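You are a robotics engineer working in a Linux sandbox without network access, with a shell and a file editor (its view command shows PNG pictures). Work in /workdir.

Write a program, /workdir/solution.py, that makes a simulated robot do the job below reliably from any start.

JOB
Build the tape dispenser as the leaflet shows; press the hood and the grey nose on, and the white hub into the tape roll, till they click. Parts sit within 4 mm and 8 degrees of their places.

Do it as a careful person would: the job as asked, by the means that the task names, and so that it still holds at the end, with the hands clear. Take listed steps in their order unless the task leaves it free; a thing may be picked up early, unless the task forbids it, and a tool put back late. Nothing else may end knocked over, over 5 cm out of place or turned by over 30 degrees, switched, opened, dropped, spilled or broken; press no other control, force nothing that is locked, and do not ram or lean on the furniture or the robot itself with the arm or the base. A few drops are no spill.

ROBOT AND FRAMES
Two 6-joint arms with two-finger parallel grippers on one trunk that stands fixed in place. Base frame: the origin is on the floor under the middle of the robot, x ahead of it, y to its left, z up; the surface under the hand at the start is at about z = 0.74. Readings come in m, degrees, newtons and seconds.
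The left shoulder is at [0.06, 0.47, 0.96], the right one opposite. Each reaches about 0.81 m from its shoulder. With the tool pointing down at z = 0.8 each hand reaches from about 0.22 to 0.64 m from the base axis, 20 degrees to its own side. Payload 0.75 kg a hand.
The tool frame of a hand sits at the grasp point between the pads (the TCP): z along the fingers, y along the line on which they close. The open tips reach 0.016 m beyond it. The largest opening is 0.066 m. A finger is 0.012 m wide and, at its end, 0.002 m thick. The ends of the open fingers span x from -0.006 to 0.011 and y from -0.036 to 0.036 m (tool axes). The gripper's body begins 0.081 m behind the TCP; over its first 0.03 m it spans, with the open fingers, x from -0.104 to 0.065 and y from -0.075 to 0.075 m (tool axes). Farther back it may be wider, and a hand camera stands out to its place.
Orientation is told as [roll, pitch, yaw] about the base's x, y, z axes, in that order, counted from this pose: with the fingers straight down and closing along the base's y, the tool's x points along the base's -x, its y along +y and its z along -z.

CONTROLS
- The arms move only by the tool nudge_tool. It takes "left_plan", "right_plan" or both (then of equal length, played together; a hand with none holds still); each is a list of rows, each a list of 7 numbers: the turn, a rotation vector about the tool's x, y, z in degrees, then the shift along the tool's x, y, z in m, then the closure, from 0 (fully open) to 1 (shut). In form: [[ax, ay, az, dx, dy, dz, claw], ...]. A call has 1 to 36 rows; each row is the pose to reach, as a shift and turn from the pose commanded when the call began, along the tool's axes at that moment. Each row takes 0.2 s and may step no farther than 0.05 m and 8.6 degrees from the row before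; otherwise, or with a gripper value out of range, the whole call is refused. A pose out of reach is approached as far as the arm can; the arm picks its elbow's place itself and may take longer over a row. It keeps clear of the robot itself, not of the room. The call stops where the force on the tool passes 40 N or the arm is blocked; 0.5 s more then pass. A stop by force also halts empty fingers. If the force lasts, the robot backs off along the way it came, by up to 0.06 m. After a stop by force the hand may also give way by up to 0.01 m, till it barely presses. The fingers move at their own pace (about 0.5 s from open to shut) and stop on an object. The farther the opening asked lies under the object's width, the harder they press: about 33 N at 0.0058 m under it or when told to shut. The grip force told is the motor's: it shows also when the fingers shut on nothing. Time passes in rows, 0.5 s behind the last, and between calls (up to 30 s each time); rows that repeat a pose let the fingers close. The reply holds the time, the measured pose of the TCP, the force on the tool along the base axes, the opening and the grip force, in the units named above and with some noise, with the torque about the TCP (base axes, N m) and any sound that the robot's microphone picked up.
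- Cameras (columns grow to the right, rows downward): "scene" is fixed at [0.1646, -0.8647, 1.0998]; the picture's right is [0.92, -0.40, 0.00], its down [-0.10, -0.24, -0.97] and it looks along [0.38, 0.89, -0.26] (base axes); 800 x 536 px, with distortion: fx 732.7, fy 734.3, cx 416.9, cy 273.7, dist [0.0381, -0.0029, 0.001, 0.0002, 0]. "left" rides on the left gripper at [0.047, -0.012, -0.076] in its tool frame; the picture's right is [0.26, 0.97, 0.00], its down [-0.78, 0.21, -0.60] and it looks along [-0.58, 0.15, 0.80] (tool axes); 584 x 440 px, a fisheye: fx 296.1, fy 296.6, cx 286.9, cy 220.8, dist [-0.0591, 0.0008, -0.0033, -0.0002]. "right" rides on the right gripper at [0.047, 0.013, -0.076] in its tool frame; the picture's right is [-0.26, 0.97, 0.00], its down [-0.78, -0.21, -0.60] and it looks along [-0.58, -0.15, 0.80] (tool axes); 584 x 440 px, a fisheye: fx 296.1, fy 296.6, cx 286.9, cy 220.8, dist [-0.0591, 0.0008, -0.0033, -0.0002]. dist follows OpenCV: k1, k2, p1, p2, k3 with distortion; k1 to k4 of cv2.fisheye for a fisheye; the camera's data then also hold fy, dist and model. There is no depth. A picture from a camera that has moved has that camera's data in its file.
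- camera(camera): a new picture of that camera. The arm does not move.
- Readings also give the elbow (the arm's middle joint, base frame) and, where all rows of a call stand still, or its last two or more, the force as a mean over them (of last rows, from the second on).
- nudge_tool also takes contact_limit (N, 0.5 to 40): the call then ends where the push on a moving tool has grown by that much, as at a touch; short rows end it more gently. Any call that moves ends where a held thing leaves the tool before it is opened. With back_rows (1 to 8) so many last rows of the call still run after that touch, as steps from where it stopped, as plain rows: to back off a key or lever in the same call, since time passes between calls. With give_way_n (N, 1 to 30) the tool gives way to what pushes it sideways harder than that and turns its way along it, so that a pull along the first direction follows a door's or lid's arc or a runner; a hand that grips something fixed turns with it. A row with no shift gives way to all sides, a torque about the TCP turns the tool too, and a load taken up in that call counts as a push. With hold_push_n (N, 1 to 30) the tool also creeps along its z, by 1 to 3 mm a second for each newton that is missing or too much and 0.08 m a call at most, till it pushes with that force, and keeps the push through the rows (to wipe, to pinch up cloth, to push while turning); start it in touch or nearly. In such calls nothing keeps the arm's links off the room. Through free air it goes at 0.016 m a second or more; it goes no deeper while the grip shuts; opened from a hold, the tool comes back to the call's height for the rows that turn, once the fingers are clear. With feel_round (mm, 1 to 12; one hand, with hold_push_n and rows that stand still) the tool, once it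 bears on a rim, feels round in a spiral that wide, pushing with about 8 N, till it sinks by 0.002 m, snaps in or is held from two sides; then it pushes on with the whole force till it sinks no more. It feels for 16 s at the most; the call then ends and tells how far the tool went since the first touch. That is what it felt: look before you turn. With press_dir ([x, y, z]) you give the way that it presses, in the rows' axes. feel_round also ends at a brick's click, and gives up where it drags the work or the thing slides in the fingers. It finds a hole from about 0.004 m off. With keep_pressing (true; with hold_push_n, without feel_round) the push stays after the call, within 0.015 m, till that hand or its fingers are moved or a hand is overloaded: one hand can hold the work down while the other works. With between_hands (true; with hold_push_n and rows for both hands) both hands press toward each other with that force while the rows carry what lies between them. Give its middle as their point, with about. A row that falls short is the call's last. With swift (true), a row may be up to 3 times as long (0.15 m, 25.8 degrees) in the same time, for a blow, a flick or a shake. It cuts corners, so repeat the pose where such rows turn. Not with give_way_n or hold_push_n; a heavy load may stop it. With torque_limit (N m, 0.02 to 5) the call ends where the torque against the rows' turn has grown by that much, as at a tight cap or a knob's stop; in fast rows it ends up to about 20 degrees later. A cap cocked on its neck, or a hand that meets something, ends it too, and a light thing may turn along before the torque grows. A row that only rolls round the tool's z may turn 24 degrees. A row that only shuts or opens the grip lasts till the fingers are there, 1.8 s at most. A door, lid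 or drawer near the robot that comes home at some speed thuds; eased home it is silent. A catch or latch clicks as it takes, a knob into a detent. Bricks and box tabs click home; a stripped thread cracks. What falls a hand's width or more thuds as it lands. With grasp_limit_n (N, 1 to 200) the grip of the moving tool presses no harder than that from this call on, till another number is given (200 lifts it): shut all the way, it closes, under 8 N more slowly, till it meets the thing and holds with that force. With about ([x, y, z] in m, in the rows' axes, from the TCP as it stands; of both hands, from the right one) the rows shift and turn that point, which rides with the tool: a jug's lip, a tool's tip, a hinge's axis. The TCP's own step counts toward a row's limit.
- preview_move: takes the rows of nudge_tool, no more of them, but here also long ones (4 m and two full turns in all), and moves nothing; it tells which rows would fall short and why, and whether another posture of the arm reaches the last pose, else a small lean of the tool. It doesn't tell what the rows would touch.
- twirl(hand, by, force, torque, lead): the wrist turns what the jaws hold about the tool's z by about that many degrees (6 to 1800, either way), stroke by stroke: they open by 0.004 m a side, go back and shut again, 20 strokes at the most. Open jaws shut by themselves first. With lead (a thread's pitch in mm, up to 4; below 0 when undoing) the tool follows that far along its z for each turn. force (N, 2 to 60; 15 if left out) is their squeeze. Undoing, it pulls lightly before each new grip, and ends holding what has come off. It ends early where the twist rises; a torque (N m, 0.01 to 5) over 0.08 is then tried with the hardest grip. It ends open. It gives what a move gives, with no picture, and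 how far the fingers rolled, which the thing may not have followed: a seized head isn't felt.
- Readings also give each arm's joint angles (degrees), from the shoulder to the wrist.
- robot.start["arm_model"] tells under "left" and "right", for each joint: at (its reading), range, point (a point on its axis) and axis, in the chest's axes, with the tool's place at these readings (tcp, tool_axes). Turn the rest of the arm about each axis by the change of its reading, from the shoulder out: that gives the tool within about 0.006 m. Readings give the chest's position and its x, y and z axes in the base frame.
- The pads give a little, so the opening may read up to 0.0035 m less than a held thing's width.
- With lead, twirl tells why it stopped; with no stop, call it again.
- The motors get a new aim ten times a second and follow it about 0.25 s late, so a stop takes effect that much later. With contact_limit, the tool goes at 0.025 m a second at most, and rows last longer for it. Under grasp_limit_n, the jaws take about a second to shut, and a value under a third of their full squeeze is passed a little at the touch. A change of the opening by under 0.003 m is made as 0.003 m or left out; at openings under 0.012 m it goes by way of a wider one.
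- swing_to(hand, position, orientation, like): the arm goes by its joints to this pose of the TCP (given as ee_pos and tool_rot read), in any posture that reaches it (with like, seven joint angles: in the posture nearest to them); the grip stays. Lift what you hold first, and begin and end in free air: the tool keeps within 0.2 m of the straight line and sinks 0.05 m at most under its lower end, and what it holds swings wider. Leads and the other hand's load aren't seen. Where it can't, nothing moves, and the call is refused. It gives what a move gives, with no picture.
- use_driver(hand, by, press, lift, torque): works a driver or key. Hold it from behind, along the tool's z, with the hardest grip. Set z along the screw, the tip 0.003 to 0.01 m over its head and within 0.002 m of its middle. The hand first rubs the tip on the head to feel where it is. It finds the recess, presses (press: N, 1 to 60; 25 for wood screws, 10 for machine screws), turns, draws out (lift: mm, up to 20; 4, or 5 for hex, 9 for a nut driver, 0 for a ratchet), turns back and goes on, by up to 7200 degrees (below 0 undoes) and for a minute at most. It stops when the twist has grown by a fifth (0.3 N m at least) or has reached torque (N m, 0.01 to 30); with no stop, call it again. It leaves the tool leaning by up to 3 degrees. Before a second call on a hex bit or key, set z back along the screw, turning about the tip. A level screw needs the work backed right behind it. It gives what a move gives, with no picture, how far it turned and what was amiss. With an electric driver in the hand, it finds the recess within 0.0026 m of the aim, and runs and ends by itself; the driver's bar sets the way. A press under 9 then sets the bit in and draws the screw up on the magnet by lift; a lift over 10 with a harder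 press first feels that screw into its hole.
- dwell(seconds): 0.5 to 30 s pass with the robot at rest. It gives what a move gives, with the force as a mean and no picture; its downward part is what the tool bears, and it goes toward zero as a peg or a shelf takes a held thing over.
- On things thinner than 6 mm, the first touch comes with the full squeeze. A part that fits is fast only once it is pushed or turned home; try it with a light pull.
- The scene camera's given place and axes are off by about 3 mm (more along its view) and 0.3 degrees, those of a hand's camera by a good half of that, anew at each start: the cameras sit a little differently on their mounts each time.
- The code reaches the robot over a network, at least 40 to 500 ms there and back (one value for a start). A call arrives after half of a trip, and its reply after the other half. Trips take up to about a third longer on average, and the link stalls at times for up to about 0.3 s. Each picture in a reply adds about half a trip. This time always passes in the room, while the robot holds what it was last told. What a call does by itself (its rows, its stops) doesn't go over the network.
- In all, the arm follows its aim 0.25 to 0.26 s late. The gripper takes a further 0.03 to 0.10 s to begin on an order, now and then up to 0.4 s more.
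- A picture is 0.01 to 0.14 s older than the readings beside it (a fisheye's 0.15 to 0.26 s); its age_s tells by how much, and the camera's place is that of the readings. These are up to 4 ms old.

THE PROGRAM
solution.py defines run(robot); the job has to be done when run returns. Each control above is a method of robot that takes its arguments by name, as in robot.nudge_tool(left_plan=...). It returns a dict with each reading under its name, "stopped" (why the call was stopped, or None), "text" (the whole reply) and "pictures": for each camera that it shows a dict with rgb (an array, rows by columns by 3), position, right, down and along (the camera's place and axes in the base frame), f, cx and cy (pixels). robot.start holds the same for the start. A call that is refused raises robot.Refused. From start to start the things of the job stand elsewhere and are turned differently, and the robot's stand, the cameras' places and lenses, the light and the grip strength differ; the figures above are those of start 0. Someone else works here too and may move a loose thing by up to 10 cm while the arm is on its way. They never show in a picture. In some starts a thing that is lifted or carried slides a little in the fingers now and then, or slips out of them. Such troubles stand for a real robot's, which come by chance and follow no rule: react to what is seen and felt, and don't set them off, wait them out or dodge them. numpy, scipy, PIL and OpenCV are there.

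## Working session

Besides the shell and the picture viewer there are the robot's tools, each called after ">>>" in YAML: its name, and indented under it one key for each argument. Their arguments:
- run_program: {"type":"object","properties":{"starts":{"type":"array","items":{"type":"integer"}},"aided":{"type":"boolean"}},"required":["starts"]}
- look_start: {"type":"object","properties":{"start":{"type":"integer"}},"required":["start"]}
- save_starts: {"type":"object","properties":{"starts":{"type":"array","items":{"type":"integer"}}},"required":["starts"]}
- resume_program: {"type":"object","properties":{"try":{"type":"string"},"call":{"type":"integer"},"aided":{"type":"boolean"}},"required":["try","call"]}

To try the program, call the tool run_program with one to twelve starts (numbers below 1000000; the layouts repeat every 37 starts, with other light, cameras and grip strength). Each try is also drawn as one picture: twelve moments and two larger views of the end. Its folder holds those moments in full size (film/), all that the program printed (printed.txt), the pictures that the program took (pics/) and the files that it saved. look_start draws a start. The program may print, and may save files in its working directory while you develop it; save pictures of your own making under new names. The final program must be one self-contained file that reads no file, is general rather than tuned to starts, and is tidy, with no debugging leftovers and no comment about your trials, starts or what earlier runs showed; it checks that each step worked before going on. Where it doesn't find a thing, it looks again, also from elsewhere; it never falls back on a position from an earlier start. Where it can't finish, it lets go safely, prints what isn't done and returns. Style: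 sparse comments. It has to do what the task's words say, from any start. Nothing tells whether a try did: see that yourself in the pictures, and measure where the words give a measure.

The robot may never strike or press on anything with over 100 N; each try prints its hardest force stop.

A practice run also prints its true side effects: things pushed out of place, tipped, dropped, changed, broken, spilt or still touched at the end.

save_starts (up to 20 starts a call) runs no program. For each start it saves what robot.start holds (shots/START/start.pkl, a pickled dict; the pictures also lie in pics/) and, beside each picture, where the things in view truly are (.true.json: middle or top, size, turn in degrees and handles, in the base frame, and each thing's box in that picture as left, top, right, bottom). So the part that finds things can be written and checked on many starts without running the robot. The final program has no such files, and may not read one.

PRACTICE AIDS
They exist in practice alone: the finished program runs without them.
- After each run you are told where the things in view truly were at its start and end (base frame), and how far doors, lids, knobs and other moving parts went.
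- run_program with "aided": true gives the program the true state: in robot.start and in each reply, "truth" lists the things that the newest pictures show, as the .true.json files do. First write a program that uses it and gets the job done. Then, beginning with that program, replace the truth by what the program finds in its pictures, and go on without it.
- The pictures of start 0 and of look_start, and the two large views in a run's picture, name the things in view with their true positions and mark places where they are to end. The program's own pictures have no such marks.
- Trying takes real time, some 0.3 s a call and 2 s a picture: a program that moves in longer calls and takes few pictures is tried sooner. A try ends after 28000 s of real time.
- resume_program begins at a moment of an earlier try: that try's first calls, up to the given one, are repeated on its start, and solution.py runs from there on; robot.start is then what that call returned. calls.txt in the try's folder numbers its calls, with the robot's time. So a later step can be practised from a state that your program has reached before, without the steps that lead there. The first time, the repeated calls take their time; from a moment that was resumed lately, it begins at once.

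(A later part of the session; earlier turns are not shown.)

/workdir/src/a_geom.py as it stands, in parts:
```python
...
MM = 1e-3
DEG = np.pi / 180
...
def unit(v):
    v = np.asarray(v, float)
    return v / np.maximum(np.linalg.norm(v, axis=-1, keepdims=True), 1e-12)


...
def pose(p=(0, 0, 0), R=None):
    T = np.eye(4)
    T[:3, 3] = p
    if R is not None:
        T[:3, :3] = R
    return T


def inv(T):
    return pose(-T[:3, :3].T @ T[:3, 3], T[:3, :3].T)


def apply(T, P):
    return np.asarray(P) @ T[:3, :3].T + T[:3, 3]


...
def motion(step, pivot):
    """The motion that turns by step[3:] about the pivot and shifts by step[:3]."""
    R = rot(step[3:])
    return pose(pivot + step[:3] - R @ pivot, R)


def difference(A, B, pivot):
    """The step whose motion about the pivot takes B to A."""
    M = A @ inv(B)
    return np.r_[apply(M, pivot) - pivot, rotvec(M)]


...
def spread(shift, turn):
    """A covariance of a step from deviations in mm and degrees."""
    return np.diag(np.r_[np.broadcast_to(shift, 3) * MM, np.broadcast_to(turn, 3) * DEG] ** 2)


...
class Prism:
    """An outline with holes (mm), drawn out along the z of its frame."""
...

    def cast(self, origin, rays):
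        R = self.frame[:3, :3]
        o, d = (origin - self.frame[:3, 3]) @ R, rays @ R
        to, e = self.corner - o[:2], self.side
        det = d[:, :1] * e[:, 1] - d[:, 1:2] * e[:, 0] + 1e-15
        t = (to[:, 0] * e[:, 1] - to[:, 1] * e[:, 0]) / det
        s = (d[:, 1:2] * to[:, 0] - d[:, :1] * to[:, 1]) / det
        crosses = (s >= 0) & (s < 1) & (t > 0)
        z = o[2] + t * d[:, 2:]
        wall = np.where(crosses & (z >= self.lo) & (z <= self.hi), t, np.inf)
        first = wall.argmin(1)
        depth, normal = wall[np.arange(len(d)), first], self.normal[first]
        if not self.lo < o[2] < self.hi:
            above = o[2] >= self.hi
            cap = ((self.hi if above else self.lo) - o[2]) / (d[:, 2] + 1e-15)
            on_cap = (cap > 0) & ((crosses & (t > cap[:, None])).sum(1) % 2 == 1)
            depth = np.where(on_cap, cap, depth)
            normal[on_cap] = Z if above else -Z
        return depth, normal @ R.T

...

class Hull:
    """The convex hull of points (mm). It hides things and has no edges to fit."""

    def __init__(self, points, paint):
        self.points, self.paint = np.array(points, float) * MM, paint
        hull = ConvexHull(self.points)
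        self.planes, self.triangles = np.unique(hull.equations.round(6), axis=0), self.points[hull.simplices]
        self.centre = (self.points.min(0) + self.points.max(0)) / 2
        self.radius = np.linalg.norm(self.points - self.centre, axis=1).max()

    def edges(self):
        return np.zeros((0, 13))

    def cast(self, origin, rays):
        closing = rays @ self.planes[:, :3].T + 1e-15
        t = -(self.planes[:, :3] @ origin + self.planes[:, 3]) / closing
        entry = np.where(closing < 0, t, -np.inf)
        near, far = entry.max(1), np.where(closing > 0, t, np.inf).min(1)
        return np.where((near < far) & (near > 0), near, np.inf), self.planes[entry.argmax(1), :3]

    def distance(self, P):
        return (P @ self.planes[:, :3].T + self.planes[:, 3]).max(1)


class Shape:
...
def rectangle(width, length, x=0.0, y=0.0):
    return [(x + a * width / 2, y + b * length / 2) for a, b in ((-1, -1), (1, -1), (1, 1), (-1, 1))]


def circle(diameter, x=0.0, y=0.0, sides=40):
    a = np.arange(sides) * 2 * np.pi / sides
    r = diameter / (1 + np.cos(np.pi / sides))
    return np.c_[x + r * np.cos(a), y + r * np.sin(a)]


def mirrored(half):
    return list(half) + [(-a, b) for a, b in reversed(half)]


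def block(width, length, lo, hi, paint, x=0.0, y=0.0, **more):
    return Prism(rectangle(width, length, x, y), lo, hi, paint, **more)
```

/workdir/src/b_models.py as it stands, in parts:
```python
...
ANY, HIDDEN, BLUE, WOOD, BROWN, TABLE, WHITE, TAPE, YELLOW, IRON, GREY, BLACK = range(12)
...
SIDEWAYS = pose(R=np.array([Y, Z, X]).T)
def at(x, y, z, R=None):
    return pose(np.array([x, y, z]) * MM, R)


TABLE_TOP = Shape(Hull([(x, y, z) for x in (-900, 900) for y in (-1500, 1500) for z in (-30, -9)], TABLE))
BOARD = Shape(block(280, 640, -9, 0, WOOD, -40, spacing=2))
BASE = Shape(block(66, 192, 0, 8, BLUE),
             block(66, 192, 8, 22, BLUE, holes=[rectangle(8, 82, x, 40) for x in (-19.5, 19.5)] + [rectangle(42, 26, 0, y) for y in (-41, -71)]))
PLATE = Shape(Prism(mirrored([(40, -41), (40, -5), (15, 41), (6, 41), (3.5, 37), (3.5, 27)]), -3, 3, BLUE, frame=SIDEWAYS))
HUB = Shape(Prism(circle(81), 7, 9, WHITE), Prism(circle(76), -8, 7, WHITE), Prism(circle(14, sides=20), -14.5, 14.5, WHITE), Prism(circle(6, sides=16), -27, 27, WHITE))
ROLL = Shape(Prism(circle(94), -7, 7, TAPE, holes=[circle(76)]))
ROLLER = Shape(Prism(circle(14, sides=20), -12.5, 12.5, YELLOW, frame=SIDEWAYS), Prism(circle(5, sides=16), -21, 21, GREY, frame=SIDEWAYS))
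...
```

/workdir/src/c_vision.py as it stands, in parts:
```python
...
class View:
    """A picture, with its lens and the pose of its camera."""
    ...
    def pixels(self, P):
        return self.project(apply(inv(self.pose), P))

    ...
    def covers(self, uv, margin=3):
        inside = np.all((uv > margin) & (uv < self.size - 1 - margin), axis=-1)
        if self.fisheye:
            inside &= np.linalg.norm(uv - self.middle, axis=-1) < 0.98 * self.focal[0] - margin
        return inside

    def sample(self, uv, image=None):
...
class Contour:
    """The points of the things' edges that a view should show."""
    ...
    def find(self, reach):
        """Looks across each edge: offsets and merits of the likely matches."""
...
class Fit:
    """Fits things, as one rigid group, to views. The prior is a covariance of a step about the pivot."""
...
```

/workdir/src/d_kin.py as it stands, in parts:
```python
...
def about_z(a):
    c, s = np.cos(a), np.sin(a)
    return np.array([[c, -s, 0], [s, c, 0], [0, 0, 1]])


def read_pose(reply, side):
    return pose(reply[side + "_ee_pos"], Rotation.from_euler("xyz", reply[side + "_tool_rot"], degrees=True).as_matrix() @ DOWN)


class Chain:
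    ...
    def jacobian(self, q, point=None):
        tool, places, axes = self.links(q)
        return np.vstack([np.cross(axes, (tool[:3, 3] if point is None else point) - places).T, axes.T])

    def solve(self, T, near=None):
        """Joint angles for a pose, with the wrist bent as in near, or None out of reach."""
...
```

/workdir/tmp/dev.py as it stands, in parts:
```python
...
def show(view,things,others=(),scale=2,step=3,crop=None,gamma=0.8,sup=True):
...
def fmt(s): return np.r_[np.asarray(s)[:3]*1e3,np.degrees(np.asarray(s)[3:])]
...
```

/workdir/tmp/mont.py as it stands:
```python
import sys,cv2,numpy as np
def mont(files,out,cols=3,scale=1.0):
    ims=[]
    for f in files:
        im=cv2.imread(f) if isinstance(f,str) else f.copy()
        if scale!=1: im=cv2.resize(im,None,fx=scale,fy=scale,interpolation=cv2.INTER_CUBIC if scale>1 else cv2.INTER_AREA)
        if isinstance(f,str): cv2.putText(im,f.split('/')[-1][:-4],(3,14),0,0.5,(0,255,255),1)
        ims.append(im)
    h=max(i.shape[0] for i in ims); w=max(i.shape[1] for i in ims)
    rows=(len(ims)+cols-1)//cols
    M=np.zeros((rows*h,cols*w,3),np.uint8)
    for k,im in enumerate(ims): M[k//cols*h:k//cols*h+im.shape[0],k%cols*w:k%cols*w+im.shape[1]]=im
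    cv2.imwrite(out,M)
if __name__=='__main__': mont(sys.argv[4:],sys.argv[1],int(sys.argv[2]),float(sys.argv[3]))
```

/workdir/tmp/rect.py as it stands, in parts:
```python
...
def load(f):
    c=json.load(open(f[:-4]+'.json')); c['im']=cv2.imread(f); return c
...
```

View /workdir/tmp/a.png

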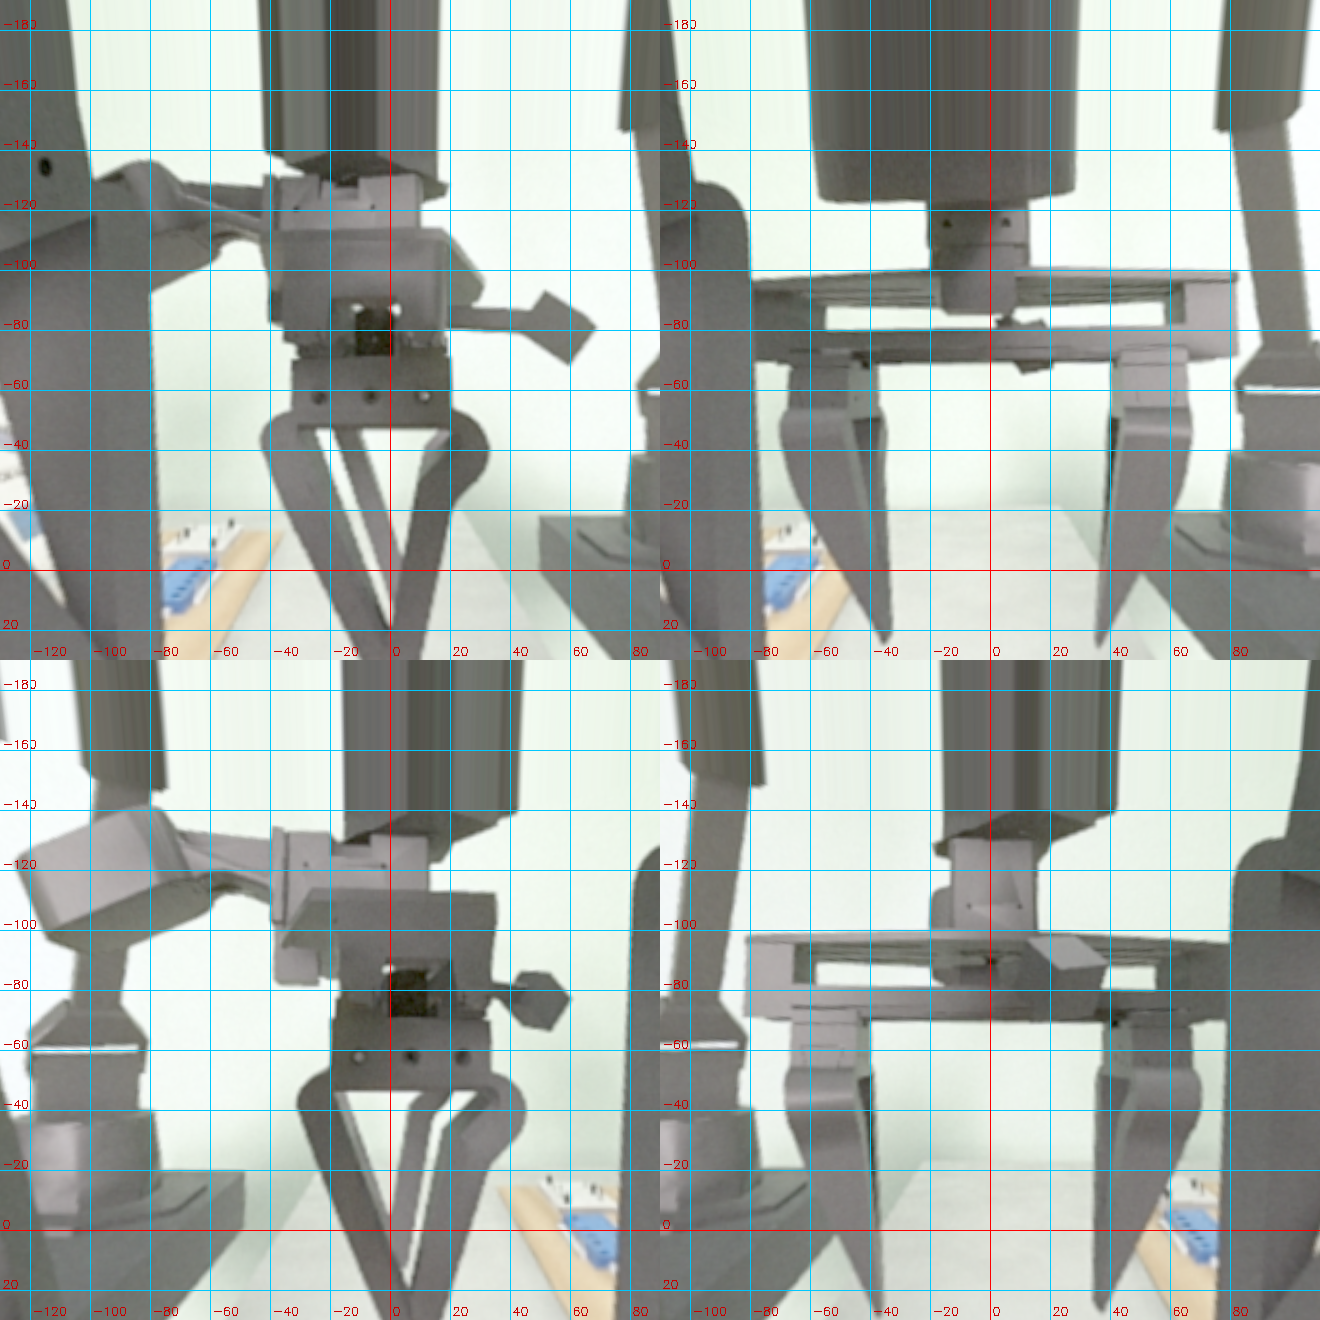

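```bash
cd /workdir; python3 - <<'E'
s=open('src/a_geom.py').read()
old=s[s.index('class Hull:'):s.index('    def cast(self, origin, rays):\n        closing')]
new='''class Hull:
    """The convex hull of points (mm)."""

    def __init__(self, points, paint, with_edges=False):
        self.points, self.paint, self.with_edges = np.array(points, float) * MM, paint, with_edges
        self.hull = ConvexHull(self.points)
        self.planes = np.unique(self.hull.equations.round(6), axis=0)
        self.centre = (self.points.min(0) + self.points.max(0)) / 2
        self.radius = np.linalg.norm(self.points - self.centre, axis=1).max()

    def edges(self):
        rows = [np.zeros((0, 13))]
        for i, j in itertools.combinations(range(len(self.points) if self.with_edges else 0), 2):
            faces = np.isin(self.hull.simplices, (i, j)).sum(1) == 2
            normals = self.hull.equations[faces, :3]
            if len(normals) == 2 and normals[0] @ normals[1] < 0.95:
                run = self.points[j] - self.points[i]
                count = max(1, round(np.linalg.norm(run) / MM))
                t = (np.arange(count)[:, None] + 0.5) / count
                rows.append(np.c_[self.points[i] + t * run, np.tile(np.r_[run / count, normals.ravel(), 0], (count, 1))])
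        return np.vstack(rows)

'''
s=s.replace(old,new); open('src/a_geom.py','w').write(s)
E
cat > tmp/ba.py <<'E'
from dev import *
from scipy.spatial import cKDTree
def ba(obs,build,par,poses,iters=4,reach=4,psig=3.0,verbose=True,width=(1.5,1,0.6,0.4)):
    """obs: list of dict(view, cam=key or None, items=lambda S:[(shapename, T, posekey or None)], others=lambda S:[...]).
    poses[key]=dict(T=correction motion,cov,pivot). cam key moves all things (i.e. camera by inverse)."""
    names=list(par); p0=np.array([par[n] for n in names],float); p=p0.copy()
    keys=list(poses); N=len(p)+6*len(keys); col={k:len(p)+6*i for i,k in enumerate(keys)}
    for it in range(iters):
        mk=lambda v:build(types.SimpleNamespace(**dict(zip(names,v))))
        S=mk(p); dS={n:np.zeros((len(s.edges),3,len(p))) for n,s in S.items()}
        for j in range(len(p)):
            for eps in(1e-4,-1e-4):
                q=p.copy(); q[j]+=eps; S2=mk(q)
                if all(len(S2[n].edges)==len(S[n].edges) for n in S):
                    for n in S: dS[n][:,:,j]=(S2[n].edges[:,:3]-S[n].edges[:,:3])/eps
                    break
            else: print('no jac',names[j])
        trees={n:cKDTree(s.edges[:,:3]) for n,s in S.items() if len(s.edges)}
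        data=[]
        for o in obs:
            v=o['view']
            if 'pose0' not in o: o['pose0']=v.pose
            if o.get('cam') is not None: v.pose=inv(poses[o['cam']]['T'])@o['pose0']
            items=o['items']; th=[(S[n],(poses[k]['T'] if k is not None else np.eye(4))@T) for n,T,k in items]
            o['things']=th; o['oth']=o['others'](S) if 'others' in o else []
            c=Contour(v,th,o['oth'],3)
            if not c.count: continue
            off,mer=c.find(reach); b=np.argsort(-mer,1)[:,:4]; off=np.take_along_axis(off,b,1); mer=np.take_along_axis(mer,b,1)
            g=c.jacobian(np.zeros(3))[:,:3]; Jp=np.zeros((c.count,len(p))); blocks=[]; cols=list(range(len(p)))
            for i,(n,T,k) in enumerate(items):
                m=c.owner==i
                if m.any():
                    idx=trees[n].query(apply(inv(th[i][1]),c.points[m]))[1]; Jp[m]=np.einsum('ni,nij->nj',g[m]@th[i][1][:3,:3],dS[n][idx])
            for k in set(k for _,_,k in items if k is not None):
                m=np.array([it_[2]==k for it_ in items])[c.owner]
                blocks.append(c.jacobian(apply(poses[k]['T'],poses[k]['pivot']))*m[:,None]); cols+=range(col[k],col[k]+6)
            if o.get('cam') is not None:
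                k=o['cam']; blocks.append(c.jacobian(poses[k]['pivot'])); cols+=range(col[k],col[k]+6)
            data.append((np.hstack([Jp,*blocks]),np.array(cols),off,mer,c.noise,o))
        x=np.zeros(N); P=np.zeros((N,N)); xp=np.zeros(N); P[:len(p),:len(p)]=np.eye(len(p))/psig**2; xp[:len(p)]=p0-p
        for k in keys:
            a=col[k]; P[a:a+6,a:a+6]=np.linalg.inv(poses[k]['cov']); xp[a:a+6]=difference(np.eye(4),poses[k]['T'],apply(poses[k]['T'],poses[k]['pivot']))
        for w in (width if it<iters-1 else width[-2:]):
            H=P.copy(); b=P@(xp-x); sup=[]
            for J,cols,off,mer,noise,o in data:
                var=noise**2+w*w; r=off-(J@x[cols])[:,None]; like=mer*np.exp(-0.5*r*r/var[:,None]); sh=like/(like.sum(1,keepdims=True)+0.15)
                H[np.ix_(cols,cols)]+=(J*(0.25*sh.sum(1)/var)[:,None]).T@J; b[cols]+=J.T@(0.25*(sh*r).sum(1)/var); sup.append(like.max(1)); o['q']=like.max(1).mean(); o['n']=len(J)
            x=x+np.linalg.solve(H,b)
        p=p+x[:len(p)]
        cams=set(o.get('cam') for o in obs)
        for k in keys:
            a=col[k]
            poses[k]['T']=poses[k]['T']@motion(x[a:a+6],poses[k]['pivot']) if k in cams else motion(x[a:a+6],apply(poses[k]['T'],poses[k]['pivot']))@poses[k]['T']
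    Cv=np.linalg.inv(H); sd=np.sqrt(np.diag(Cv))
    for k in keys: poses[k]['post']=Cv[col[k]:col[k]+6,col[k]:col[k]+6]
    for o in obs:
        if o.get('cam') is not None: o['view'].pose=inv(poses[o['cam']]['T'])@o['pose0']
    if verbose: print('support %.3f'%np.concatenate(sup).mean(),', '.join(f'{n}={v:.2f}'+(f'(±{s:.1f})' if s>0.15 else '') for n,v,s in zip(names,p,sd)))
    return dict(zip(names,p))
E
cat > tmp/fing.py <<'E'
from ba import *
I=np.eye(4)
def build(p):
    def tip(sg):
        pts=[]
        for z,xa,xb,ya,yb in((p.zt,p.xa,p.xb,p.y0,p.y1),(-34,p.xc,p.xd,p.y2,p.y3)):
            pts+=[(x,sg*y,z) for x in(xa,xb) for y in(ya,yb)]
        up=[(x,sg*y,z) for x,z in((-21,-33),(21,-33),(29,-39),(33,-46),(33,-53),(28,-60),(-27,-50),(-27,-58),(-21,-80),(21,-80)) for y in(1.5,28)]
        return Shape(Hull(pts,BLACK,True),Hull(up,HIDDEN))
    return {'p':tip(1),'m':tip(-1)}
par=dict(zt=16,xa=-1,xb=8,y0=0,y1=2,xc=-20.2,xd=20.1,y2=2.1,y3=24.2)
obs=[];poses={}
def add(pic,tool,gap,key):
    v=View(pic); v.pose=inv(tool)@v.told
    obs.append(dict(view=v,cam=key,items=[('p',pose(Y*gap/2),None),('m',pose(-Y*gap/2),None)]))
    return v
for run in(4,9,17,23):
    log=pickle.load(open(f'../runs/005_start{run}/log.pkl','rb'))['log']
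    for s in('left','right'):
        idx=[k for k,e in enumerate(log) if e['kind']=='pic' and e['side']==s]
        rel=np.median([inv(read_pose(log[k-1]['r'],s))@View(log[k]['pic']).told for k in idx if log[k-1]['kind']=='move'],0)
        print(run,s,rel[:3,3]*1e3,rel[:3,2]*100,rel[:3,0]*100)
        for k in idx[-6:]+idx[:4]:
            v=add(log[k]['pic'],I,log[k-1]['r'][s+'_finger_gap'],(run,s)); v.pose=rel
        poses[run,s]=dict(T=I,cov=spread(1.7,0.18),pivot=rel[:3,3])
log=pickle.load(open(f'../runs/008_start4/log.pkl','rb'))['log']
if 0:
 for k,e in enumerate(log):
    if e['kind']=='pic' and e['side']=='left':
        add(e['pic'],read_pose(log[k-1]['r'],'right'),log[k-1]['r']['right_finger_gap'],k); poses[k]=dict(T=I,cov=spread(6,3),pivot=np.zeros(3))
for r,w in((14,(6,4,3,2)),(6,(2,1.5,1,0.6)),(4,(1,0.6,0.4))): par=ba(obs,build,par,poses,iters=3,reach=r,width=w,psig=2)
for k in poses: print(k,fmt(difference(poses[k]['T'],I,poses[k]['pivot'])))
mont([show(o['view'],o['things'],scale=1.5,gamma=0.55,crop=(60,100,520,330)) for o in [obs[i] for i in(0,2,16,11,43,55)]],'a.png',2)
E
cd tmp; python3 fing.py
```

```text
4 left [ 46.79 -12.4  -75.45] [-57.67  15.29  80.25] [25.65 96.66  0.  ]
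4 right [ 47.12  12.53 -75.83] [-57.68 -15.27  80.25] [-25.59  96.67   0.  ]
9 left [ 47.2  -12.37 -75.01] [-57.7   15.16  80.27] [25.41 96.72 -0.05]
9 right [ 47.22  12.21 -76.  ] [-57.55 -15.36  80.32] [-25.74  96.63   0.07]
17 left [ 46.88 -12.65 -75.26] [-57.6   15.16  80.31] [25.49 96.7   0.05]
17 right [ 47.2   12.23 -75.98] [-57.72 -15.42  80.21] [-25.74  96.63   0.12]
23 left [ 47.2  -12.83 -75.35] [-57.73  15.19  80.22] [25.51 96.69  0.01]
23 right [ 47.08  12.49 -76.02] [-57.64 -15.37  80.25] [-25.73  96.63   0.03]
support 0.880 zt=16.18(±0.6), xa=-0.96(±0.5), xb=9.29(±0.5), y0=-0.06, y1=0.43(±0.2), xc=-18.86(±0.6), xd=18.66(±0.5), y2=4.87(±0.2), y3=25.24(±0.5)
support 0.818 zt=16.25(±0.6), xa=-0.84(±0.5), xb=9.24(±0.5), y0=-0.04, y1=1.10, xc=-18.80(±0.6), xd=18.78(±0.5), y2=4.91, y3=24.81(±0.3)
support 0.796 zt=16.28(±0.6), xa=-0.84(±0.5), xb=9.21(±0.5), y0=-0.01, y1=1.29, xc=-18.74(±0.6), xd=18.81(±0.5), y2=4.90, y3=24.68(±0.3)
(4, 'left') [ 0.33 -0.32 -0.23  0.01 -0.07 -0.05]
(4, 'right') [-0.47  1.59  0.71  0.11 -0.02 -0.04]
(9, 'left') [ 2.71  1.27 -2.83 -0.12 -0.07  0.22]
(9, 'right') [-1.69 -0.99  1.97  0.12  0.12  0.03]
(17, 'left') [-0.39 -1.58  0.63 -0.12  0.06  0.17]
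(17, 'right') [-0.44 -0.78  0.76  0.21 -0.11  0.11]
(23, 'left') [ 0.49 -0.28  0.53 -0.08 -0.15  0.18]
(23, 'right') [-0.49 -0.17 -0.55  0.25  0.   -0.01]
```

View /workdir/tmp/a.png

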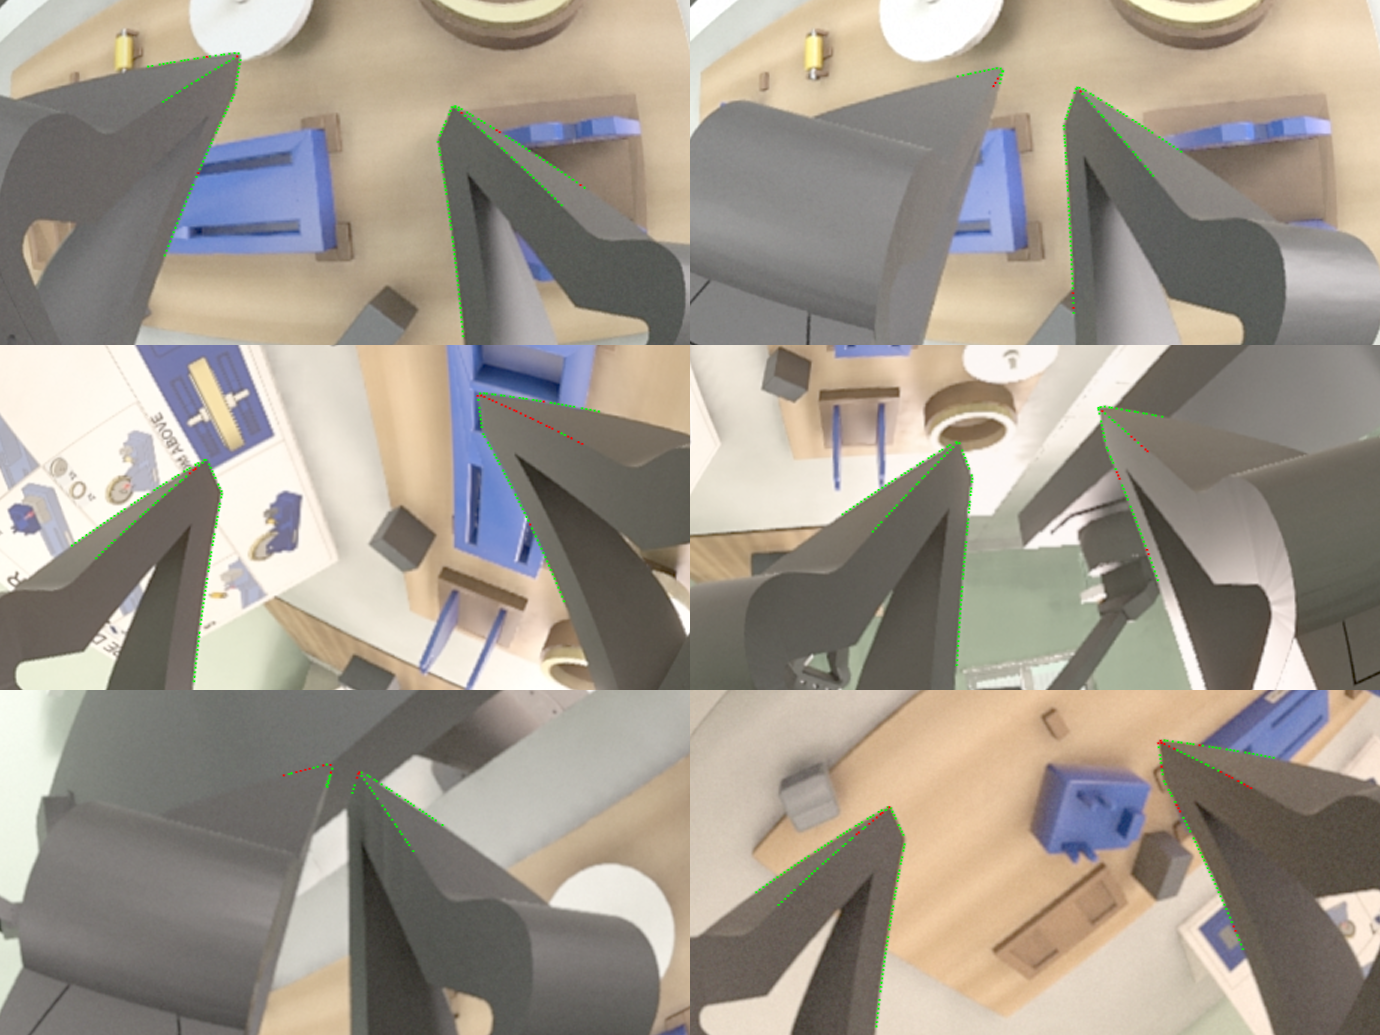

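```bash
cd /workdir; cat >> src/b_models.py <<'E'


def finger(sign, edge, paint):
    tip = [(x, sign * y, z) for z, xs, ys in ((16.2, (-0.8, 9.2), (0, 1.3)), (-34, (-18.8, 18.8), (4.9, 24.7))) for x in xs for y in ys]
    knuckle = [(x, sign * y, z) for x, z in ((-21, -33), (21, -33), (28, -39), (32, -46), (32, -53), (28, -60), (-27, -50), (-27, -58), (-21, -80), (21, -80))
               for y in (4.9 - (z + 34) * 0.04 - edge, 28)]
    return Shape(Hull(tip, paint, with_edges=True), Hull(knuckle, HIDDEN))


FINGERS = [finger(sign, 0.8, BLACK) for sign in (1, -1)]
E
cat > tmp/data.py <<'E'
from ba import *
I=np.eye(4)
def views(run):
    D=pickle.load(open(f'../runs/005_start{run}/log.pkl','rb')); log=D['log']; st=D['start']
    W=pose(np.r_[[t for t in st['truth'] if t['name']=='dispenser base'][0]['centre'][:2],0.749])
    s0=pickle.load(open(f'../shots/{run}/start.pkl','rb')); out=[]
    for s in('left','right'):
        mount=inv(read_pose(s0,s))@View(s0['pictures'][s]).told
        idx=[k for k,e in enumerate(log) if e['kind']=='pic' and e['side']==s]
        V=[]
        for k in idx:
            v=View(log[k]['pic']); v.gap=log[k-1]['r'][s+'_finger_gap']; v.side=s; v.run=run; v.W=W; v.reply=log[k-1]['r']; v.read=v.told@inv(mount); V.append(v)
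        for v in V: v.pose=mount
        F=Fit([v for v in V if v.gap>0.065][:8],[(f,pose(Y*sg*0.033)) for f,sg in zip(FINGERS,(1,-1))],[],spread(1.8,0.18),mount[:3,3])
        true=inv(F.move)@mount
        for v in V:
            v.mount=true; v.hiding=[(f,inv(true)@pose(Y*sg*v.gap/2)) for f,sg in zip(FINGERS,(1,-1))]; v.pose=inv(W)@v.read@true
        out+=V
    return out,st
E
cat > tmp/t.py <<'E'
from data import *
st=[(BOARD,I),(BASE,I),(PLATE,at(-14,220,43)),(PLATE,at(34,220,43)),(HUB,at(-115,70,29)),(ROLL,at(-115,210,30)),(ROLLER,at(-120,-65.5,10.5))]
ALL=[]
for run in(4,9,17,23):
    V,s=views(run)
    for v in V:
        tcp=apply(v.pose,[0,0,0.09]); F=Fit([v],st,[(TABLE_TOP,I)],spread(6,3),tcp,rounds=4); v.pose=inv(F.move)@v.pose; v.q=F.quality; v.n=F.count
    print(run,np.round([v.q for v in V],1))
    ALL+=[v for v in V if v.q>0.35 and v.n>200 and v.gap>0.06]
pickle.dump([(v.run,v.side,v.told,v.pose) for v in ALL],open('poses.pkl','wb'))
S=2.4; A,B=np.meshgrid(np.arange(300,-280,-1/S),np.arange(90,-180,-1/S)); P=np.stack([B,A,0*A+5],-1).reshape(-1,3)*MM
acc=np.zeros((len(P),3)); ws=np.zeros(len(P))
for v in ALL:
    if v.run not in(4,17): continue
    uv=v.pixels(P); d=P-v.pose[:3,3]; r=np.linalg.norm(d,axis=1); ok=v.covers(uv)&(-d[:,2]/r>0.8)
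    k=np.flatnonzero(ok); ok[k[cast(v.pose[:3,3],unit(d[k]),[(s,v.pose@T) for s,T in v.hiding])[3]>=0]]=False
    w=ok*(-d[:,2]/r)**40/r**4; acc+=v.sample(uv)*w[:,None]; ws+=w
im=(acc/(ws[:,None]+1e-9)).reshape(A.shape+(3,))[...,::-1].astype(np.uint8).copy()
for t in range(-280,300,20): x=int((300-t)*S); cv2.line(im,(x,0),(x,700),(255,255,255),1); cv2.putText(im,str(t),(x+1,10),0,0.35,(0,0,0))
for t in range(-180,90,20): y=int((90-t)*S); cv2.line(im,(0,y),(1500,y),(255,255,255),1); cv2.putText(im,str(t),(1,y-1),0,0.35,(0,0,0))
cv2.imwrite('a.png',im)
E
cd tmp; time python3 t.py
```

```text
4 [0.6 0.6 0.6 0.6 0.5 0.6 0.5 0.6 0.6 0.7 0.6 0.6 0.7 0.7 0.6 0.6 0.6 0.5 0.6 0.4 0.5 0.6 0.5 0.6 0.6 0.6 0.6 0.6 0.6 0.6 0.5 0.5 0.5 0.4 0.5 0.6 0.5 0.6 0.6 0.5 0.5 0.5
 0.5 0.5 0.5 0.5 0.5 0.5 0.5 0.6 0.5 0.5 0.5 0.5 0.5 0.5 0.5 0.5 0.5 0.5]
9 [0.5 0.5 0.5 0.6 0.6 0.6 0.7 0.6 0.6 0.4 0.5 0.5 0.5 0.4 0.5 0.6 0.6 0.5 0.5 0.6 0.6 0.6 0.6 0.6 0.6 0.6 0.6 0.6 0.6 0.6 0.5 0.6 0.6 0.6 0.6 0.6 0.5 0.6 0.6 0.5 0.7 0.7
 0.6 0.7 0.8 0.7 0.8 0.8 0.8 0.8 0.5 0.5 0.7 0.8 0.8 0.7 0.7 0.7 0.7 0.8]
17 [0.6 0.6 0.6 0.6 0.8 0.5 0.6 0.5 0.6 0.7 0.6 0.5 0.5 0.6 0.5 0.6 0.6 0.6 0.6 0.6 0.6 0.  0.7 0.7 0.7 0.7 0.7 0.7 0.7 0.7 0.5 0.5 0.5 0.6 0.5 0.4 0.5 0.5 0.5 0.6 0.6 0.4
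 0.6 0.5 0.5 0.6 0.6 0.6 0.7 0.7 0.7 0.6 0.7 0.6 0.6 0.6 0.6 0.6 0.6 0.6]
23 [0.7 0.7 0.7 0.8 0.6 0.6 0.6 0.6 0.6 0.6 0.4 0.6 0.5 0.7 0.5 0.7 0.6 0.8 0.7 0.7 0.7 0.7 0.7 0.7 0.7 0.7 0.7 0.6 0.6 0.7 0.7 0.7 0.6 0.5 0.9 0.5 0.5 0.5 0.6 0.5 0.7 0.6
 0.6 0.5 0.6 0.7 0.7 0.7 0.7 0.7 0.6 0.6 0.7 0.7 0.7 0.7 0.6 0.7 0.6 0.7]
real	0m39.121s
user	1m12.060s
sys	0m1.210s
```

View /workdir/tmp/a.png

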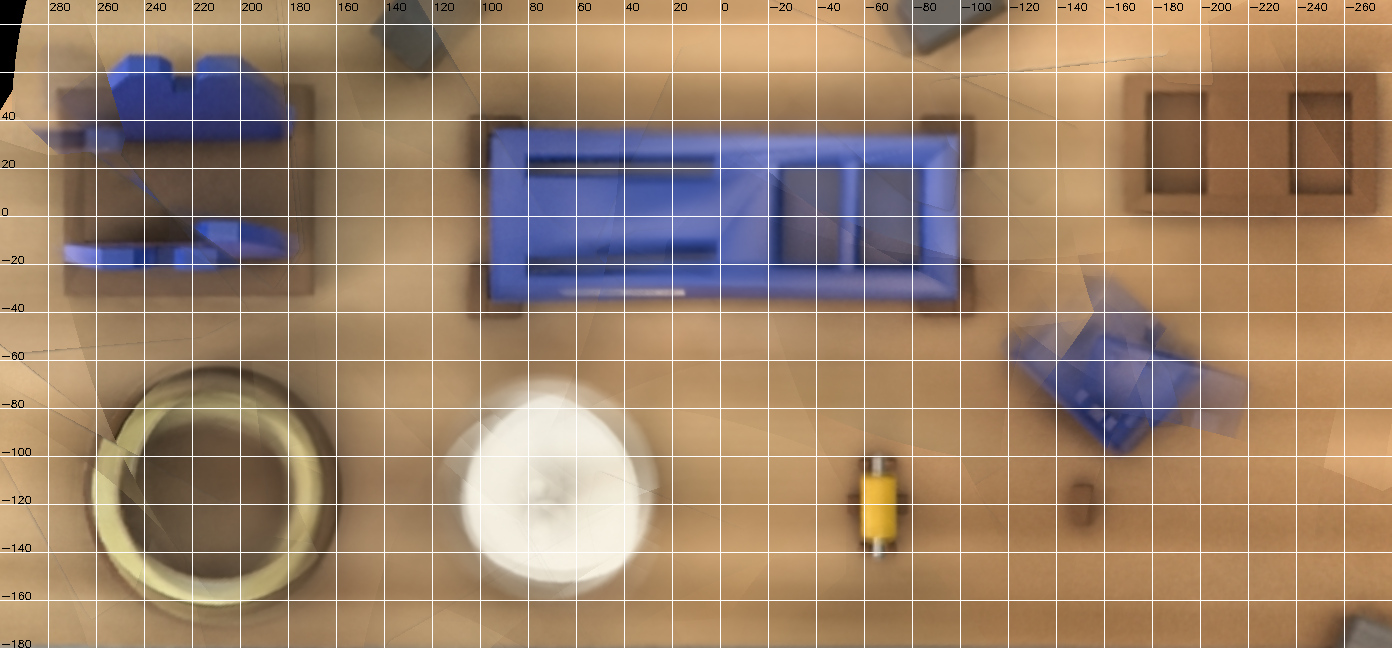

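```bash
cd /workdir/tmp; cat > geo.py <<'E'
from data import *
def build(p):
    S={}
    S['board']=Shape(block(280,640,-9,0,WOOD,-40,spacing=2),
      *[block(p.bw,p.bl,0,p.bh,BROWN,sx*(p.bx+p.bw/2),sy*(p.by-p.bl/2)) for sx in(-1,1) for sy in(-1,1)],
      *[block(p.bm,p.bw,0,p.bh,BROWN,sx*(p.bx+p.bw-p.bm/2),sy*(p.by+p.bw/2)) for sx in(-1,1) for sy in(-1,1)],
      block(p.tw,p.tl,0,p.th,BROWN,30,-220,holes=[rectangle(p.tpw,p.tpl,30,y) for y in(-190,-250)]),
      block(p.tw,p.tl,0,p.tf,BROWN,30,-220),
      block(p.rw,p.rl,0,p.rh,BROWN,10,220),
      block(p.gw,p.gl,0,p.gh,BROWN,-120,-150),
      Prism(circle(p.so,-115,210),0,p.sh,BROWN,holes=[circle(p.si,-115,210)]),
      block(p.hw,p.hw,0,p.hh,BROWN,-115,70),
      block(p.cw,p.cl,0,p.ch,BROWN,-120,-65),
      *[block(p.pw,p.pl,0,p.ph,BROWN,-120+sx*p.px,-65+sy*p.py) for sx in(-1,1) for sy in(-1,1)])
    S['base']=Shape(block(66,192,0,p.floor,BLUE),block(66,192,p.floor,22,BLUE,holes=[rectangle(p.slw,p.sll,sx*p.slx,p.sly) for sx in(-1,1)]+[rectangle(p.pkw,p.pkl,0,y) for y in(p.pk1,p.pk2)]))
    S['plate']=Shape(Prism(mirrored([(40,-41),(40,p.a1),(p.a2,41),(p.a3,41),(p.a4,p.a5),(p.a4,p.a6)]),-3,3,BLUE,frame=SIDEWAYS))
    S['hub']=Shape(Prism(circle(p.fd),p.f0,p.f1,WHITE),Prism(circle(p.dd),p.d0,p.f0,WHITE),Prism(circle(p.cd,sides=20),-p.c1,p.c1,WHITE),Prism(circle(p.ad,sides=16),-27,27,WHITE))
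    S['roll']=Shape(Prism(circle(p.ro),-7,7,TAPE,holes=[circle(p.ri)]))
    S['roller']=Shape(Prism(circle(p.yd,sides=20),-p.yl,p.yl,YELLOW,frame=SIDEWAYS,bevel=0.7),Prism(circle(p.yp,sides=16),-p.ypl,p.ypl,GREY,frame=SIDEWAYS))
    S['weight']=Shape(block(p.w1,p.w2,-18,p.w3,IRON))
    fork=[(p.fy+a,b) for a,b in mirrored([(p.k1,p.top),(p.k1,p.k5),(p.k2,p.k5),(p.k3,p.k4),(p.k3,p.k6)])]
    S['hood']=Shape(block(p.how,p.hol,0,p.top,BLUE,bevel=p.bev if 0 else 2),block(p.pow,p.pol,p.top,p.pot,BLUE,0,p.poy,bevel=1),*[Prism(fork,sx*p.fx-p.ft,sx*p.fx+p.ft,BLUE,frame=SIDEWAYS) for sx in(-1,1)])
    return S
par=dict(bw=8,bl=16,bh=5,bx=33.6,by=96.6,bm=22,tw=60,tl=104,th=6,tf=2,tpw=42,tpl=26,rw=86,rl=104,rh=14,gw=18,gl=10,gh=6,so=102,si=78,sh=23,hw=26,hh=21,cw=10,cl=22,ch=3.5,pw=4,pl=4,ph=13,px=17,py=5,
 floor=8,slw=8,sll=82,slx=19.5,sly=41,pkw=42,pkl=26,pk1=-38,pk2=-68,a1=-5,a2=15,a3=6,a4=3.5,a5=37,a6=27,fd=81,f0=7,f1=9,dd=76,d0=-8,cd=14,c1=14.5,ad=6,ro=94,ri=76,yd=14,yl=12.5,yp=5,ypl=21,w1=40,w2=24,w3=18,
 fy=16,k1=8,k2=5,k3=3,k4=38,k5=42,k6=32,top=26,how=48,hol=64,pow=19,pol=10,pot=37,poy=-18,fx=17,ft=2)
par={k:v+0.013 for k,v in par.items()}
P0={(r,s,t.tobytes()):p for r,s,t,p in pickle.load(open('poses.pkl','rb'))}
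obs=[];poses={}
def addrun(run,V,st):
    W=V[0].W
    items=[('board',I,None),('base',I,(run,'base')),('plate',at(-14,220,43),(run,'p1')),('plate',at(34,220,43),(run,'p2')),('hub',at(-115,70,29),(run,'hub')),('roll',at(-115,210,30),(run,'roll')),('roller',at(-120,-65.5,10.5),(run,'roller'))]
    for n,T,k in items[1:]: poses[k]=dict(T=I,cov=spread(0.7,0.5) if n!='base' else spread([0.4,0.4,0.05],[0.02,0.02,0.2]),pivot=T[:3,3])
    for i,t in enumerate(st['truth']):
        if t['name'] in('iron weight','weight hood') and t['tilt']==0:
            n=t['name'].split()[1]; T=inv(W)@pose(t['centre'],about_z((t['yaw']+90)*DEG))
            if n=='hood': T=T@at(0,0,-21)
            items.append((n,T,(run,n,i))); poses[run,n,i]=dict(T=I,cov=spread([1,1,0.1],[0.05,0.05,1]),pivot=T[:3,3])
    for i,v in enumerate(V):
        k=(run,v.side,v.told.tobytes())
        if k in P0:
            v.pose=P0[k]; obs.append(dict(view=v,cam=(run,i),items=items,others=lambda S:[(TABLE_TOP,I)])); poses[run,i]=dict(T=I,cov=spread(3,1),pivot=apply(v.pose,[0,0,0.1]))
for run in(4,9,17,23): addrun(run,*views(run))
for r,w in((8,(3,2,1.5,1)),(4,(1,0.6,0.4))): par=ba(obs,build,par,poses,iters=3,reach=r,width=w,psig=2,verbose=r==4)
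for k in poses:
    if isinstance(k[1],str) and k[0] in(4,9): print(k,fmt(difference(poses[k]['T'],I,poses[k]['pivot'])))
pickle.dump([(o['view'].run,o['view'].side,o['view'].told,o['view'].pose) for o in obs],open('poses.pkl','wb'))
pickle.dump([(o['view'].run,o['view'].side,o['view'].read,o['view'].W@o['view'].pose@inv(o['view'].mount),poses[o['cam']]['post'],o['view'].reply) for o in obs],open('truetool.pkl','wb'))
def best(name,n=2):
    L=[]
    for o in obs:
        for (nm,_,_),th in zip(o['items'],o['things']):
            if nm==name:
                c=Contour(o['view'],[th],[t for t in o['things'] if t is not th]); L.append((c.count,id(o),o,th)); break
    L.sort(key=lambda l:-l[0]); return [cv2.resize(show(o['view'],[th],[t for t in o['things'] if t is not th],scale=4,crop='auto',step=2),(440,440)) for _,_,o,th in L[:n*3:3]]
mont(sum([best(n) for n in('hood','base','plate','hub','roller','roll')],[]),'a.png',4)
E
export OMP_NUM_THREADS=1 OPENBLAS_NUM_THREADS=1; time python3 geo.py
```

```text
support 0.746 bw=7.58, bl=13.87, bh=5.78, bx=34.23, by=97.23, bm=21.50, tw=57.75, tl=104.61, th=6.68, tf=0.43, tpw=42.68, tpl=26.56, rw=84.80, rl=99.75, rh=13.95, gw=16.54, gl=8.52, gh=6.84, so=103.78, si=80.14, sh=26.69, hw=29.39(±0.2), hh=21.02(±2.0), cw=7.73, cl=25.57, ch=3.74, pw=3.58, pl=4.00, ph=13.72, px=17.52, py=5.25, floor=6.23, slw=6.99, sll=81.39, slx=19.04, sly=42.15, pkw=41.81, pkl=25.60, pk1=-37.94, pk2=-69.93, a1=-0.93, a2=16.03, a3=6.96, a4=3.78, a5=35.97, a6=25.08, fd=81.24, f0=9.61, f1=9.73, dd=71.45, d0=-6.98, cd=13.68, c1=14.48, ad=5.60, ro=94.28, ri=76.23, yd=13.83, yl=12.93, yp=3.39, ypl=20.77, w1=39.29, w2=23.32, w3=17.42, fy=16.04, k1=7.97, k2=5.12, k3=3.12, k4=37.39(±0.5), k5=41.98, k6=32.00(±0.2), top=26.25, how=47.15, hol=63.26, pow=17.74, pol=9.96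, pot=37.80, poy=-18.03, fx=16.98, ft=2.01
(4, 'base') [-0.    0.06 -0.14 -0.02 -0.01  0.04]
(4, 'p1') [ 0.23  0.36  0.02  0.06  0.04 -0.06]
(4, 'p2') [ 0.35  0.31 -0.23 -0.14  0.11 -0.32]
(4, 'hub') [-0.17  0.05 -0.23 -0.43 -0.    0.07]
(4, 'roll') [-0.15  0.32  0.23  0.09  0.21 -0.01]
(4, 'roller') [-0.23  0.08  0.54  0.   -0.09 -0.09]
(4, 'weight', 1) [ 0.37  0.15  0.13 -0.02 -0.01 -0.43]
(4, 'weight', 3) [ 0.44 -0.36  0.18  0.01  0.01  0.47]
(4, 'hood', 6) [-0.14 -0.39 -0.02  0.    0.    0.11]
(9, 'base') [-0.04 -0.08 -0.16  0.    0.01  0.02]
(9, 'p1') [ 0.11  0.17 -0.03 -0.03 -0.19 -0.08]
(9, 'p2') [ 0.07  0.23 -0.33  0.03 -0.02 -0.13]
(9, 'hub') [-0.13  0.01 -0.45 -0.1  -0.29 -0.  ]
(9, 'roll') [-0.15  0.22 -0.06  0.06 -0.1   0.04]
(9, 'roller') [-0.22 -0.    0.49 -0.01 -0.14 -0.15]
(9, 'weight', 1) [-0.01 -0.18  0.08 -0.01 -0.02 -0.73]
(9, 'weight', 3) [ 0.32 -0.36  0.01 -0.   -0.02  0.25]
(9, 'hood', 6) [-0.2  -0.25 -0.03  0.   -0.01  0.23]
real	1m16.381s
user	1m13.987s
sys	0m0.954s
```

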